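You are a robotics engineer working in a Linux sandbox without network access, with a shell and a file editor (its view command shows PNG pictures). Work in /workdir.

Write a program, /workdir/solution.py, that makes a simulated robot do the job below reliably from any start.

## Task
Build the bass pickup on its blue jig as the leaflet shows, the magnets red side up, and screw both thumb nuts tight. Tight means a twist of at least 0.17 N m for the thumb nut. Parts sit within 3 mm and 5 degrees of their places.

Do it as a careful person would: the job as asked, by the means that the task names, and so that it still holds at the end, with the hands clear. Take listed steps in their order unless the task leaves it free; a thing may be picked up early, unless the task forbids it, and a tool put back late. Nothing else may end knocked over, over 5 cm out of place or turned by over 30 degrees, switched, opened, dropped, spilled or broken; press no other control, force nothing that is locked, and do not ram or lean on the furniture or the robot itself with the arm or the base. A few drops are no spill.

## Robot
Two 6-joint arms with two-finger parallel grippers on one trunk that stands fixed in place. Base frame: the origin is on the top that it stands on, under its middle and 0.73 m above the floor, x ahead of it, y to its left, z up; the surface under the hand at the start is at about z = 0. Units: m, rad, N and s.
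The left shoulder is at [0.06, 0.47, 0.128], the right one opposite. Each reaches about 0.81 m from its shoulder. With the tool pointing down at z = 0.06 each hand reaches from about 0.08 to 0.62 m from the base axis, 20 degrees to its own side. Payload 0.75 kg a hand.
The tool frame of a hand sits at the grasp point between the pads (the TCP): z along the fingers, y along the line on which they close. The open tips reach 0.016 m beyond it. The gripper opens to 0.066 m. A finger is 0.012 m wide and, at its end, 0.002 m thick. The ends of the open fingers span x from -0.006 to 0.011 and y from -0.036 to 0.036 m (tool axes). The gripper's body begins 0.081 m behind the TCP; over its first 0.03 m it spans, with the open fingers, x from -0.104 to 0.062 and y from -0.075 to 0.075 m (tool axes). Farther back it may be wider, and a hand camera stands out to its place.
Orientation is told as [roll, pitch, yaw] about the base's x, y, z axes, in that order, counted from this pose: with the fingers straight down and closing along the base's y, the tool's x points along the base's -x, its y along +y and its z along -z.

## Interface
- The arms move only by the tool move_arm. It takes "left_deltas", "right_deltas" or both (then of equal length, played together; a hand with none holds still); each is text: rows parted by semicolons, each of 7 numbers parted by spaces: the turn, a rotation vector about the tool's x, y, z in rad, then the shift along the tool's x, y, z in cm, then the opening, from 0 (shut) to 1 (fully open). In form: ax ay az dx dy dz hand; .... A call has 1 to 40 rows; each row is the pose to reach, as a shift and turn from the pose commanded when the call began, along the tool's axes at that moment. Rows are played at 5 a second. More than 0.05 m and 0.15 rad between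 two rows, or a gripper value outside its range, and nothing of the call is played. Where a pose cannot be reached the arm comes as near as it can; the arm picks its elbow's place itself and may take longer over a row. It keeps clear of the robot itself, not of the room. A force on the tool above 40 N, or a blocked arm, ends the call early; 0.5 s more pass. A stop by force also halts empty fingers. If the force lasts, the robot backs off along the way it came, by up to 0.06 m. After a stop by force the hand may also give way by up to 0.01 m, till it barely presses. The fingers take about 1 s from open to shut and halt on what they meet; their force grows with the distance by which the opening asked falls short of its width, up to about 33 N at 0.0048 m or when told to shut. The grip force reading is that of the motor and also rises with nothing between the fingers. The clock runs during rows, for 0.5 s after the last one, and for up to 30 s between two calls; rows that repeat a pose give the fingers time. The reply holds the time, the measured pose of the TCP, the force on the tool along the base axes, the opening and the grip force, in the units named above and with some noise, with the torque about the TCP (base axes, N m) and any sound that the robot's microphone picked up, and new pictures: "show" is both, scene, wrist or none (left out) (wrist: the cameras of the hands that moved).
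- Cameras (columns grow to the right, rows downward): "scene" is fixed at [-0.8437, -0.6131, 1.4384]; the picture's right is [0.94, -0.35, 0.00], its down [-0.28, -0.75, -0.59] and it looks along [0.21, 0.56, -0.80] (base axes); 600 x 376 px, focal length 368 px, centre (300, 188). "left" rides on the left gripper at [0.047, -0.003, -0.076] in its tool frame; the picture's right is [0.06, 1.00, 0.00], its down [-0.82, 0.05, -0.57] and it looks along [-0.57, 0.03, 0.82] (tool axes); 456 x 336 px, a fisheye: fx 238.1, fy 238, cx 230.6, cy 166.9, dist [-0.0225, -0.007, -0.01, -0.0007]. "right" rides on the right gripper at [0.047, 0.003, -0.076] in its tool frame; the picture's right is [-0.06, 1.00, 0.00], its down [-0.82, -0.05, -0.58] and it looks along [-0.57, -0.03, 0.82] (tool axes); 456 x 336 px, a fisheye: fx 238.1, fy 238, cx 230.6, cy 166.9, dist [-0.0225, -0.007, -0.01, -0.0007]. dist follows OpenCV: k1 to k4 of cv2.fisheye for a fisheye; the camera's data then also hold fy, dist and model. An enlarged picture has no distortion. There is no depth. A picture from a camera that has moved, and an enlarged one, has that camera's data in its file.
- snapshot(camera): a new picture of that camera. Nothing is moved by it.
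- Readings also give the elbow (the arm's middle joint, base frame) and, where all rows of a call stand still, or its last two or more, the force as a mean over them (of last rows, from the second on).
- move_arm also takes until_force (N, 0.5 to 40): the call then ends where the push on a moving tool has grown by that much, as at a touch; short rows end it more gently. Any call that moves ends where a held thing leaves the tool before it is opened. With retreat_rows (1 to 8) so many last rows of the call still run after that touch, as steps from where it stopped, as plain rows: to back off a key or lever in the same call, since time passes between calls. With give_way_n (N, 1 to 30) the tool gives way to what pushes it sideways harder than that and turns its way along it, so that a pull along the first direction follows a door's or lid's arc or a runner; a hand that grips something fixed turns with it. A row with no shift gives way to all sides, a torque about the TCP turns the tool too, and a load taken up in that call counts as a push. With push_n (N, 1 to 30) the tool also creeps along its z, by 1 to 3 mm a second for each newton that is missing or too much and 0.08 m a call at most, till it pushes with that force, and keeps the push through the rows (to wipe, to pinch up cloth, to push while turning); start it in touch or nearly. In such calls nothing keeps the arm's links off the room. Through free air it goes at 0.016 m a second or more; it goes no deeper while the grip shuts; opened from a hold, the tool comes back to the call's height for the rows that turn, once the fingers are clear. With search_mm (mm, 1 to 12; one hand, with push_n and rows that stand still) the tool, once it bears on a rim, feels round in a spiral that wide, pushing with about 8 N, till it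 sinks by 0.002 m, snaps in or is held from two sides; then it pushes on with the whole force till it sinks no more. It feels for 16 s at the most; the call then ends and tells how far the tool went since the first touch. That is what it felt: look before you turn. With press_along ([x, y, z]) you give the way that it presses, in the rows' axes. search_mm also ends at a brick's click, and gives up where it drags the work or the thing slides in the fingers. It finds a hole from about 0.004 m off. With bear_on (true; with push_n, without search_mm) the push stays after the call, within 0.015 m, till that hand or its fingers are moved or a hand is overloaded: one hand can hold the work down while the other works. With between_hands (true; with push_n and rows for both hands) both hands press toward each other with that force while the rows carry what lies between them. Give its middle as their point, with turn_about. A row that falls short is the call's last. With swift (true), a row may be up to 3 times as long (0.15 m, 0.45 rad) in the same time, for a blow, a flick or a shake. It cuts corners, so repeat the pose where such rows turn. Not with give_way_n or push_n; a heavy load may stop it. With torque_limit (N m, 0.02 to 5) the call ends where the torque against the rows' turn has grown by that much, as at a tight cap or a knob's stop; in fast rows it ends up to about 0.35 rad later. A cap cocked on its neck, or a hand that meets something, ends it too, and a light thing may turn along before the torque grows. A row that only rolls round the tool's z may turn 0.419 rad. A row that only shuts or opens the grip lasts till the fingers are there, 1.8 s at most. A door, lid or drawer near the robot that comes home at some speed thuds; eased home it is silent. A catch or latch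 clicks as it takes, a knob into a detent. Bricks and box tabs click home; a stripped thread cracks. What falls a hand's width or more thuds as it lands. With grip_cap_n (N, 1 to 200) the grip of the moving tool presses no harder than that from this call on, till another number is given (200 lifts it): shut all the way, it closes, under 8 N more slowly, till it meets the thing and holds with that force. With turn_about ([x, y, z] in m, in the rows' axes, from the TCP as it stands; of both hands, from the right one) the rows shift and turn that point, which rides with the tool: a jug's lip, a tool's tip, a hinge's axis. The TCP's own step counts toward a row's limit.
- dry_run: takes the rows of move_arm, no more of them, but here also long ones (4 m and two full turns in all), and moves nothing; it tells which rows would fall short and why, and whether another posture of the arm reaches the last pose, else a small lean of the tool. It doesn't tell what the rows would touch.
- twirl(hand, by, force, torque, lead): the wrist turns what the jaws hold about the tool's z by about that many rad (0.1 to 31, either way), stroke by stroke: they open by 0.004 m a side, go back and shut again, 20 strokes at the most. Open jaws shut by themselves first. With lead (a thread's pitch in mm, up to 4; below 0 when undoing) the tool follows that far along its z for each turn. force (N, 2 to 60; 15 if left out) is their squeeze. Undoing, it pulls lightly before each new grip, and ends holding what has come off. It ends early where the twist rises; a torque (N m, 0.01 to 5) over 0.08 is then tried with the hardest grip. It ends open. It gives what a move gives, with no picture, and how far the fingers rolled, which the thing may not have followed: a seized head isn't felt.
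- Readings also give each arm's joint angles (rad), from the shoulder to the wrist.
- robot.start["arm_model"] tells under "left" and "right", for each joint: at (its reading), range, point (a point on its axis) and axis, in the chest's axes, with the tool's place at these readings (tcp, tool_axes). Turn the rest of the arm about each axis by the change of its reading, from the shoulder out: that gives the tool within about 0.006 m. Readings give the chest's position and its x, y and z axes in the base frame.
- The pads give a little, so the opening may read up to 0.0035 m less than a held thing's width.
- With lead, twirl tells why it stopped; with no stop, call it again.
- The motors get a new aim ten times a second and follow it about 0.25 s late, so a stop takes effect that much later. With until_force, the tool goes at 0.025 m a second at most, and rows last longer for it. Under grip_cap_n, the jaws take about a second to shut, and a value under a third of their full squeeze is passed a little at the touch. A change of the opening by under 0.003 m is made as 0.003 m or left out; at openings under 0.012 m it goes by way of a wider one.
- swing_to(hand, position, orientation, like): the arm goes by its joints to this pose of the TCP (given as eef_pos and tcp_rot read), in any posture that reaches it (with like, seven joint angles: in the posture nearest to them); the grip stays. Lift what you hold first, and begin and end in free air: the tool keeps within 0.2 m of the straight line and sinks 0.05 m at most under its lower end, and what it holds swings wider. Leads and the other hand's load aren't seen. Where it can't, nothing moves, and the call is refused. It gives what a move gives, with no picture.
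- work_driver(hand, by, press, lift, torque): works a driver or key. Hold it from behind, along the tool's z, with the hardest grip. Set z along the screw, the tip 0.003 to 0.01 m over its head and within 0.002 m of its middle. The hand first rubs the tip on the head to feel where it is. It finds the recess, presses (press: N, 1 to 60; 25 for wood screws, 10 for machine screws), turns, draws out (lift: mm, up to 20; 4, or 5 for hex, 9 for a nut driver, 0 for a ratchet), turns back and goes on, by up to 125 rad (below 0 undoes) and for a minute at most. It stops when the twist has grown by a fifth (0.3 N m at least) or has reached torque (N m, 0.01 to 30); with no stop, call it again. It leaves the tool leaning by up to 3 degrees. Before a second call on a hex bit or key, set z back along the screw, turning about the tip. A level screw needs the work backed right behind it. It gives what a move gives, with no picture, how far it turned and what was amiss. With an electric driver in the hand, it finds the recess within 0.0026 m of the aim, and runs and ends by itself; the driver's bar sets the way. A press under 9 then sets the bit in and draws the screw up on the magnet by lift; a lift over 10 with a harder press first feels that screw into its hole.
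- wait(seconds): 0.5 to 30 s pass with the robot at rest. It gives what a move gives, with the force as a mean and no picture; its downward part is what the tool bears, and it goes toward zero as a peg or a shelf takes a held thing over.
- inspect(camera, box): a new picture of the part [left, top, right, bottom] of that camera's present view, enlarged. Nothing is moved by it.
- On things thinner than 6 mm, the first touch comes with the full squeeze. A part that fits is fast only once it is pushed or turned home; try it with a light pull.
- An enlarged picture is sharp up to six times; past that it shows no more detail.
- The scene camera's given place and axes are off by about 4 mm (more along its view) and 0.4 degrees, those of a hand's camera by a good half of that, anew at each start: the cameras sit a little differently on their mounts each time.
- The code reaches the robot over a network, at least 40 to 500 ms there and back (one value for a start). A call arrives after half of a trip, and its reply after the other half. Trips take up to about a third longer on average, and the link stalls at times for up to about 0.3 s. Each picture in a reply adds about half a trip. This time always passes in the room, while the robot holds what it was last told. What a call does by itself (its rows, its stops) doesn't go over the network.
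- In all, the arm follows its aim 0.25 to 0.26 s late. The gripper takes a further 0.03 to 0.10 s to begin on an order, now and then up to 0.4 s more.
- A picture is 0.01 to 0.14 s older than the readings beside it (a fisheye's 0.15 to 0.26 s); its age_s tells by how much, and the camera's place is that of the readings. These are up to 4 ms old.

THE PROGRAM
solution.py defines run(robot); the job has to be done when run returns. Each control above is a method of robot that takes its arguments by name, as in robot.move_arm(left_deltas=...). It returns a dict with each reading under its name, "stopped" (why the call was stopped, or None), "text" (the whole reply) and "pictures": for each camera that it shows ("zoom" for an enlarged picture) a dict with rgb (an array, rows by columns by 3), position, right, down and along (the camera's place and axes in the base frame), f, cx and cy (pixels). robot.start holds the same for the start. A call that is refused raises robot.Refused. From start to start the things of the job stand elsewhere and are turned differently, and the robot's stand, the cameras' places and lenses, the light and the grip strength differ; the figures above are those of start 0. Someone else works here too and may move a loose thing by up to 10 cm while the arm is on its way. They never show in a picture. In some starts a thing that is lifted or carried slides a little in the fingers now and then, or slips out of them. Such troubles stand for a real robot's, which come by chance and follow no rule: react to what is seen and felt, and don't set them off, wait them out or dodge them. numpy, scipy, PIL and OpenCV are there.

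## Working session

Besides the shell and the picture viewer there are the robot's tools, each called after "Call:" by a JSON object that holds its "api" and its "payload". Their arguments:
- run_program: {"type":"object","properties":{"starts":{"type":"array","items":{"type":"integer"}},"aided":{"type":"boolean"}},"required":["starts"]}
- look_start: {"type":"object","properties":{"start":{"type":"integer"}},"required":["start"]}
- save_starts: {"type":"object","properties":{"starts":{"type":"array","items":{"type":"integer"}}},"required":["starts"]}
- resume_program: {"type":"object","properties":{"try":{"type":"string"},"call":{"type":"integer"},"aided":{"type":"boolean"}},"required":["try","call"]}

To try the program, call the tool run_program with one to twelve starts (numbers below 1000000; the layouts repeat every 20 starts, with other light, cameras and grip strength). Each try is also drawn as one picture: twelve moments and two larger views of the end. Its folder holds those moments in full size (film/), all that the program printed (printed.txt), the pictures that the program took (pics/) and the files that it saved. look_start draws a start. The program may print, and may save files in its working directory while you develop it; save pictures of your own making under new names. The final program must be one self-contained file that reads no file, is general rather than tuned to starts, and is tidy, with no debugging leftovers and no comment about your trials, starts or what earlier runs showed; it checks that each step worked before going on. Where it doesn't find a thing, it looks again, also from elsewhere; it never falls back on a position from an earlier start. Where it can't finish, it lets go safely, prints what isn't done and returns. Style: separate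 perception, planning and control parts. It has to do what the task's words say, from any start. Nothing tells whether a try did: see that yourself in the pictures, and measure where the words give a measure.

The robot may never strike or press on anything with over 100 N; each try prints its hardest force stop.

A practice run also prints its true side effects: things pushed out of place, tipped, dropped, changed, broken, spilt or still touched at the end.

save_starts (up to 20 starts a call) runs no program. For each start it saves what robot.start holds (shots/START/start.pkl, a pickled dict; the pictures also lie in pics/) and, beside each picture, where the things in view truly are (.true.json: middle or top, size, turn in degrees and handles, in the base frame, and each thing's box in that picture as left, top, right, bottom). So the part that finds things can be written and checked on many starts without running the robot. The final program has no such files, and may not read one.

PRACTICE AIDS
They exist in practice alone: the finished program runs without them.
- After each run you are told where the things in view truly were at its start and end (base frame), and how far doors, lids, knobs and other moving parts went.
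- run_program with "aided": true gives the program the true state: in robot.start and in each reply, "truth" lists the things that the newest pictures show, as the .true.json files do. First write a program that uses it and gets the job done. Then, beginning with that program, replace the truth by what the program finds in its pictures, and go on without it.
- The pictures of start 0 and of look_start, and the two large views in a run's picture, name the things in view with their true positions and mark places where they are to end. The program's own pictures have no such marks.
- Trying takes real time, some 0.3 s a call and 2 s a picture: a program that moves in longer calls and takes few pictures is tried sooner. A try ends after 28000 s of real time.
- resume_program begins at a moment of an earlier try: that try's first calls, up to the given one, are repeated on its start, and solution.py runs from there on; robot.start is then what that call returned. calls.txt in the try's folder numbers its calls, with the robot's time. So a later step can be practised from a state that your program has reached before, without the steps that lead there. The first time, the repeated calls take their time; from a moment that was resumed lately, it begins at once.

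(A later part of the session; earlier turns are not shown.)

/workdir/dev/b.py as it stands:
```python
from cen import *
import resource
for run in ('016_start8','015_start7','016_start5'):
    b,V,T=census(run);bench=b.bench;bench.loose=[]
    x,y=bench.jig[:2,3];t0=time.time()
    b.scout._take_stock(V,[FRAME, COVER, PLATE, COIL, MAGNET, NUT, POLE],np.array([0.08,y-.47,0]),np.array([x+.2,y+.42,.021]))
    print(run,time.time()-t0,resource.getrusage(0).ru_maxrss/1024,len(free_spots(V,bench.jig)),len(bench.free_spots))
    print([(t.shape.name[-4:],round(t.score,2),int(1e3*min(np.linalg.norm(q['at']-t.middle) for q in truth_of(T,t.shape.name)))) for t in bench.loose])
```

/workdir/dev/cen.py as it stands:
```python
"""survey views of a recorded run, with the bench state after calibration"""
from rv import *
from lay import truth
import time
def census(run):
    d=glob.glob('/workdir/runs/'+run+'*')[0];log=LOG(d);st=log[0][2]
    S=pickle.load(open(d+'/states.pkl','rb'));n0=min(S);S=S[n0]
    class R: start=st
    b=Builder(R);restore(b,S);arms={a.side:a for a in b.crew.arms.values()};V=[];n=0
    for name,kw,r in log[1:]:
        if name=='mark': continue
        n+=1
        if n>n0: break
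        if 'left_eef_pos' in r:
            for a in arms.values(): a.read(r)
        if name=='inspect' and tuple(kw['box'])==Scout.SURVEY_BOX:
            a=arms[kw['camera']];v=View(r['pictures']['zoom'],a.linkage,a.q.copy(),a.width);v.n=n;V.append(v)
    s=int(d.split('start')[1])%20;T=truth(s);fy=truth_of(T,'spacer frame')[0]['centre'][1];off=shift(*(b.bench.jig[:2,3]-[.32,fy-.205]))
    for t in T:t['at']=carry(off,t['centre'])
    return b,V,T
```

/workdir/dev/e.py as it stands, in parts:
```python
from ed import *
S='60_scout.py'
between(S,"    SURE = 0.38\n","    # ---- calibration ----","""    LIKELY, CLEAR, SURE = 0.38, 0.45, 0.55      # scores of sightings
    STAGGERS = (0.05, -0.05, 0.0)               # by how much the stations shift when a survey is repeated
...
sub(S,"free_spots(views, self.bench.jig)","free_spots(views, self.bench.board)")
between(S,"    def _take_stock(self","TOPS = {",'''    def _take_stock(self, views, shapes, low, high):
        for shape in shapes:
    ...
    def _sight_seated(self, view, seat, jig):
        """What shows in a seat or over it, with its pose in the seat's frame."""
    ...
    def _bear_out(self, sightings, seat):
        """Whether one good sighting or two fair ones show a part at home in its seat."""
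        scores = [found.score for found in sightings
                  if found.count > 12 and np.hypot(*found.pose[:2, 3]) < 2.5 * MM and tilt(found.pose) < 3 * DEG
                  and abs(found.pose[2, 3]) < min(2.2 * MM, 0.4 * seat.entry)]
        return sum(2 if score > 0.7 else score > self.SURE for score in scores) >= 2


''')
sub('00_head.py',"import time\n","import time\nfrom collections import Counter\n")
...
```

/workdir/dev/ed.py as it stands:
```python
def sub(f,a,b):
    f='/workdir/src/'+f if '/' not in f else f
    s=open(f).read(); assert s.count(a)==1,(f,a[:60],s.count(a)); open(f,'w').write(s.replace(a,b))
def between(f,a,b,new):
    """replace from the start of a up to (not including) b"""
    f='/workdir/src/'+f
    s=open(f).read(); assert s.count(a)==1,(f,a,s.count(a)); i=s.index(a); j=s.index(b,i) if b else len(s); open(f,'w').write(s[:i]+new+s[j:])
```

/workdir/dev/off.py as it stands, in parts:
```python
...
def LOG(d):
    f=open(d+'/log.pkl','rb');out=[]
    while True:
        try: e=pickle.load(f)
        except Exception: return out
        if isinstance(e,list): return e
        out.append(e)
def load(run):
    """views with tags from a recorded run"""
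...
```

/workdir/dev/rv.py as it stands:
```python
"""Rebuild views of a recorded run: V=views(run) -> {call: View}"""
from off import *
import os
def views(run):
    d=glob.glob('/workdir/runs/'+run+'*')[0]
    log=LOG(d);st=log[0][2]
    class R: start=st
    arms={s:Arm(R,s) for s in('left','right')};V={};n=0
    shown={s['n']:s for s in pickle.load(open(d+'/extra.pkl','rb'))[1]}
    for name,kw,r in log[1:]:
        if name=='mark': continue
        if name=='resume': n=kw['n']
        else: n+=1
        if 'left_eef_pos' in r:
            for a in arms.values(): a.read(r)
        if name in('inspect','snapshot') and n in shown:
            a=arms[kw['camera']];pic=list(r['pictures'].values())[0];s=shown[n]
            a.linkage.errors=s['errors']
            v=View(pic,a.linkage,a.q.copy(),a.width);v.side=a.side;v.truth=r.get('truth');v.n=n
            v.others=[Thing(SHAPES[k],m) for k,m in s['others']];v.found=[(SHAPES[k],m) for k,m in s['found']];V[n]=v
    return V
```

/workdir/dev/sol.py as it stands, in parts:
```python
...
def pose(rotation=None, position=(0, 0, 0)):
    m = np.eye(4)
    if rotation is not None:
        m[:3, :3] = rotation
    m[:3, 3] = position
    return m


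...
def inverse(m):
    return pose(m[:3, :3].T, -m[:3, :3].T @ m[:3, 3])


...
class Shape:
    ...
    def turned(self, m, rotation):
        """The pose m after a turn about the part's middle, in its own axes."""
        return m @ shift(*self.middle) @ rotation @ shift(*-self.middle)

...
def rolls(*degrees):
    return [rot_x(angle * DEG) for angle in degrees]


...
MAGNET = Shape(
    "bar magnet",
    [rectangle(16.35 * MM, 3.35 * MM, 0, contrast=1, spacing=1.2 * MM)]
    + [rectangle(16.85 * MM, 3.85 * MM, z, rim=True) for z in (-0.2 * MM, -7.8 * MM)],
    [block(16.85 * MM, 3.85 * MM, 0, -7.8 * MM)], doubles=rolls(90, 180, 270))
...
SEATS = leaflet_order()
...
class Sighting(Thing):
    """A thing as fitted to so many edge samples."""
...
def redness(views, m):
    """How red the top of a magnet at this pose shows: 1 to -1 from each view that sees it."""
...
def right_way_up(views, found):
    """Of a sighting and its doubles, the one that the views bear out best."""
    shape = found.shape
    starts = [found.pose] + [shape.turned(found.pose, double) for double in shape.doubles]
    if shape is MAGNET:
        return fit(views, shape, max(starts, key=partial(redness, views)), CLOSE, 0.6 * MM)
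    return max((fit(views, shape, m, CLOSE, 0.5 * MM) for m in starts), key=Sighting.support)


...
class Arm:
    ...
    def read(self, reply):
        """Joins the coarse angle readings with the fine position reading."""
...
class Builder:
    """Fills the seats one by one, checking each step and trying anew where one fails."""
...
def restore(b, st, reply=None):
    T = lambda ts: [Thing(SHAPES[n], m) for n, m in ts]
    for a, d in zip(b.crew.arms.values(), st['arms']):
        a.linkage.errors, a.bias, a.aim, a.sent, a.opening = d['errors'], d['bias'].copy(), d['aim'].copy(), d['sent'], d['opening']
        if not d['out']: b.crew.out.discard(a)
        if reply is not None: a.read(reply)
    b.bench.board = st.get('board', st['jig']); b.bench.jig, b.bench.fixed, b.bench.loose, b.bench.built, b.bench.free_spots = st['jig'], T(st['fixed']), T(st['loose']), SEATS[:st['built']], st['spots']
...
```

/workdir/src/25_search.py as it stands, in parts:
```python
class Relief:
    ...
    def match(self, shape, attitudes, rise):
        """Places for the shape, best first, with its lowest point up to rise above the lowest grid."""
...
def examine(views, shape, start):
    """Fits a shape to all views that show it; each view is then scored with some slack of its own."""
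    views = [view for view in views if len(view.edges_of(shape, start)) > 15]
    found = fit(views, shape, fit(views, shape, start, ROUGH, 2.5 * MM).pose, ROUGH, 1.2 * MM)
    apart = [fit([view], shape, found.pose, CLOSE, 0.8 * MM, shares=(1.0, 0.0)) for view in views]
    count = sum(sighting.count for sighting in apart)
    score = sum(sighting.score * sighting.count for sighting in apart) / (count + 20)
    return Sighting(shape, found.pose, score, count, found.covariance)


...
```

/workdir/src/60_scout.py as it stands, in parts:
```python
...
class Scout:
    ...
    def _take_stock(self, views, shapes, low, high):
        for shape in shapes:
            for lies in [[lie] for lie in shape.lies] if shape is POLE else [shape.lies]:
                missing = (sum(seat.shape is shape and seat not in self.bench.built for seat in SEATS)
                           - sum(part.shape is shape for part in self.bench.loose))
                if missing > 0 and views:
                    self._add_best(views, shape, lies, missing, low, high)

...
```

```bash
cd /workdir/dev; python3 - <<'E'
s=open('e.py').read()
i=s.index('between(S,"    def _take_stock(self"')
s="from ed import *\nS='60_scout.py'\n"+s[i:].replace('"TOPS = {",','"",',1).replace("for score in scores) >= 2\n\n\n'''","for score in scores) >= 2\n'''")
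open('e.py','w').write(s)
E
python3 e.py; cd ..; python3 build.py; cd dev; python3 b.py | cut -c1-520
```

```text
 stock spacer frame ((0.61 320 237 23) (0.36 320 256 23) (0.33 435 -24 21))
 stock pickup cover ((0.83 433 -43 18) (0.52 435 -24 18) (0.38 436 -5 18))
 stock baseplate ((0.69 234 239 22) (0.51 346 -201 13) (0.43 346 19 9))
 stock wound coil ((0.85 177 -116 19) (0.83 428 -183 22) (0.64 431 -202 22) (0.63 426 -164 21))
 stock bar magnet ((0.70 393 271 23) (0.61 391 201 24) (0.60 257 216 16) (0.53 256 210 16))
 stock thumb nut ((0.71 132 46 13) (0.61 242 111 24) (0.40 516 107 25) (0.38 519 -124 31))
 stock pole piece ((0.79 316 -207 24) (0.77 259 -217 23) (0.76 371 -319 24) (0.74 425 -285 24) (0.71 457 -309 26) (0.69 278 -103 22) (0.64 433 -257 24) (0.55 419 140 24) (0.49 524 234 33) (0.48 464 -300 17))
 stock pole piece ((0.55 262 -223 12) (0.51 198 -160 11) (0.49 374 -324 14))
016_start8 23.74667501449585 289.0234375 47 47
[('rame', 0.61, 3), ('over', 0.83, 2), ('late', 0.69, 2), ('coil', 0.85, 5), ('coil', 0.83, 5), ('gnet', 0.7, 3), ('gnet', 0.61, 2), (' nut', 0.71, 127), (' nut', 0.61, 2), ('iece', 0.79, 5), ('iece', 0.77, 6), ('iece', 0.76, 8), ('iece', 0.74, 7), ('iece', 0.71, 8), ('iece', 0.69, 3), ('iece', 0.64, 7), ('iece', 0.55, 1), ('iece', 0.51, 89)]
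 stock spacer frame ((0.94 313 290 24) (0.62 313 271 24) (0.50 313 252 24))
 stock pickup cover ((0.83 459 70 19) (0.44 456 51 19) (0.44 461 89 20))
 stock baseplate ((0.90 228 290 22) (0.64 315 285 10) (0.59 344 71 10))
 stock wound coil ((0.90 351 -230 22) (0.86 450 -68 25) (0.71 370 -231 22) (0.70 332 -228 22))
 stock bar magnet ((0.83 386 325 23) (0.80 386 255 23) (0.57 209 -138 16) (0.55 209 -100 15))
 stock thumb nut ((0.81 184 -24 24) (0.76 189 118 25) (0.36 502 -36 14) (0.36 520 53 30))
 stock pole piece ((0.82 200 -145 24) (0.75 342 -21 24) (0.75 280 -217 24) (0.74 494 -155 23) (0.72 482 -209 23) (0.71 387 175 24) (0.68 401 -268 24) (0.66 451 -117 25) (0.51 517 -119 20) (0.49 221 -138 19))
015_start7 20.932502508163452 289.0234375 31 31
[('rame', 0.94, 1), ('over', 0.83, 1), ('late', 0.9, 0), ('coil', 0.9, 1), ('coil', 0.86, 0), ('gnet', 0.83, 1), ('gnet', 0.8, 1), (' nut', 0.81, 141), (' nut', 0.76, 0), ('iece', 0.82, 0), ('iece', 0.75, 0), ('iece', 0.75, 0), ('iece', 0.74, 0), ('iece', 0.72, 0), ('iece', 0.71, 1), ('iece', 0.68, 0), ('iece', 0.66, 1)]
 stock spacer frame ((0.97 322 241 24) (0.64 322 223 24) (0.63 321 260 25))
 stock pickup cover ((0.89 455 84 20) (0.57 459 102 21) (0.54 450 65 21))
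 stock baseplate ((0.86 237 241 21) (0.67 323 236 15) (0.47 355 -195 14))
 stock wound coil ((0.88 475 -219 24) (0.85 275 -166 26) (0.65 477 -238 24) (0.64 262 -180 26))
 stock bar magnet ((0.83 395 277 23) (0.82 395 207 23) (0.63 259 227 16) (0.54 221 -148 14))
 stock thumb nut ((0.68 204 31 22) (0.66 198 -28 22) (0.39 523 115 26) (0.36 192 29 23))
 stock pole piece ((0.73 187 -203 23) (0.70 171 -97 11) (0.70 202 -176 24) (0.67 273 148 24) (0.65 362 -332 25) (0.63 448 -114 22) (0.61 323 -231 24) (0.58 439 -241 25) (0.49 527 -168 25) (0.47 288 -187 22))
016_start5 20.121976375579834 324.32421875 50 50
[('rame', 0.97, 2), ('over', 0.89, 0), ('late', 0.86, 2), ('coil', 0.88, 1), ('coil', 0.85, 1), ('gnet', 0.83, 1), ('gnet', 0.82, 1), (' nut', 0.68, 0), (' nut', 0.66, 59), ('iece', 0.73, 0), ('iece', 0.7, 1), ('iece', 0.7, 0), ('iece', 0.67, 0), ('iece', 0.65, 0), ('iece', 0.63, 0), ('iece', 0.61, 0), ('iece', 0.58, 0)]
```

```bash
cd /workdir/dev; python3 - <<'E'
from ed import *
sub('25_search.py',"""    return Sighting(shape, found.pose, score, count, found.covariance)""","""    if shape is MAGNET:
        score += 0.15 * np.clip(max(redness(views, shape.turned(found.pose, roll)) for roll in rolls(0, 90, 180, 270)) - 1, -1, 1)
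    return Sighting(shape, found.pose, score, count, found.covariance)""")
E
cd ..; python3 build.py; cd dev; cat > b.py <<'E'
from rv import *
import re,sol
sol.say=lambda *a:None
for run in ('016_start5','016_start8','015_start5'):
    d=glob.glob('/workdir/runs/'+run+'*')[0];V=views(run);ST=pickle.load(open(d+'/states.pkl','rb'))
    class R: start=LOG(d)[0][2]
    b=Builder(R)
    for l in open(d+'/dev.txt'):
        m=re.match(r'\[(\d+) \d+s\]\s+seated',l)
        if not m: continue
        n=int(m[1]);v=V[n];st=ST[max(k for k in ST if k<=n)];restore(b,st);k=st['built'];seat=SEATS[k];v.linkage.errors=st['arms'][v.side=='right']['errors']
        jig=v.found[0][1]@inverse(seat.guide.offset if seat.guide else np.eye(4));o=''
        for j,q in enumerate(SEATS):
            if q.shape is not seat.shape: continue
            b.bench.built=SEATS[:k+1]+[q]*(j>k)
            f=b.scout._sight_seated(v,q,jig)
            if f.count>12: o+=' %s%d:%.2f/%d/%.1f%s'%('F' if j<=k else 'e',j,f.score,f.count,f.pose[2,3]*1e3,'*' if b.scout._bear_out([f],q) else '+' if b.scout._bear_out([f,f],q) else '')
        print(run[-3:],n,seat.shape.name[-4:],o)
E
python3 b.py
```

```text
rt5 112 rame  F1:0.05/345/0.4
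rt5 129 gnet 
rt5 147 gnet  F2:0.89/104/1.5* e3:0.32/40/3.1
rt5 149 gnet  F2:0.36/91/0.9 e3:0.00/26/7.6
rt5 151 gnet  F2:0.85/104/1.5*
rt5 172 coil  F4:0.24/83/-1.6 e5:0.22/82/2.5
rt5 189 coil  F4:0.92/136/-0.4* F5:0.21/136/4.1
rt5 215 iece  F6:0.14/42/-0.1 e7:0.09/42/0.1 e8:0.11/42/0.2 e9:0.11/42/0.2 e10:0.11/42/0.4 e11:0.18/42/0.1 e12:0.12/44/1.9 e13:0.10/42/0.3
rt5 237 iece  F6:0.05/42/0.1 F7:0.88/42/0.4* e8:0.07/31/22.4 e9:0.44/24/1.4
rt5 264 iece  F6:0.99/42/0.1* F7:0.10/20/10.5 e9:0.00/19/20.0
rt5 291 iece  F6:0.09/42/0.4 F7:0.97/42/0.0* F8:0.19/60/11.0 F9:0.96/42/-0.1* e11:0.41/40/-0.9
rt5 317 iece  F6:0.98/42/0.2* F7:0.10/52/6.1 F8:0.96/42/0.3* F10:0.38/34/1.5 e11:0.03/18/20.0
rt5 338 iece  F6:0.96/42/0.4* F8:0.96/42/0.6* F9:0.96/42/-0.1* F10:0.96/42/0.1* e12:0.54/36/21.6 e13:0.40/51/21.3
rt5 341 iece  F8:0.00/42/0.1 F9:0.92/42/0.7* F10:0.00/42/0.0 F11:0.84/42/0.2* e12:0.01/42/0.0 e13:0.43/40/-0.5
rt5 359 iece  F8:0.89/40/-0.1* F9:0.05/40/-0.7 F10:0.89/42/0.0* F11:0.05/40/-0.9 F12:0.45/40/-1.1
rt5 384 iece  F10:0.24/84/22.5 F11:0.97/42/0.6* F12:0.15/48/3.8 F13:0.97/42/0.1*
rt5 405 over  F14:0.13/77/16.1
rt5 429  nut  F15:0.30/47/0.0 e16:0.25/32/14.5
rt8 125 rame  F1:0.06/353/24.1
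rt8 152 gnet  F2:0.46/104/1.6 e3:0.47/104/1.8
rt8 172 gnet  F2:0.80/104/1.6*
rt8 174 gnet  F2:0.91/42/0.6* F3:0.00/25/7.1
rt8 197 coil  F4:0.21/82/-1.6 e5:0.21/79/0.2
rt8 221 coil  F4:0.95/136/-0.3* F5:0.18/138/0.8
rt8 244 iece  F6:0.19/40/-0.3 e7:0.12/42/-0.2 e8:0.22/40/-0.3 e9:0.21/42/0.5 e10:0.16/42/0.6 e11:0.14/40/-0.9 e12:0.15/42/0.3 e13:0.27/44/1.7
rt8 269 iece  F6:0.33/74/19.8 F7:0.91/42/0.3* e8:0.31/50/19.3
rt5 110 rame  F1:0.07/345/26.2
rt5 127 gnet 
rt5 148 gnet  F2:0.80/104/1.6*
rt5 168 coil  F4:0.20/72/-1.9 e5:0.23/65/-1.6
rt5 187 coil  F4:0.30/127/3.2 e5:0.08/132/4.4
rt5 256 coil  F4:0.36/143/1.1 F5:0.10/125/-0.0
```

```bash
cd /workdir; ls; wc -l src/*; free -m; nproc
```

```text
build.py
dev
exp
mont.py
pics
runs
shots
solution.py
src
start0
tools_list.py
view
   112 src/00_head.py
   314 src/10_parts.py
   253 src/20_vision.py
   125 src/25_search.py
    89 src/30_kin.py
    58 src/35_calib.py
   326 src/40_plan.py
   262 src/50_arm.py
   286 src/60_scout.py
   374 src/70_job.py
  2199 total
               total        used        free      shared  buff/cache   available
Mem:            3984         313        3370          13         524        3670
Swap:              0           0           0
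2
```

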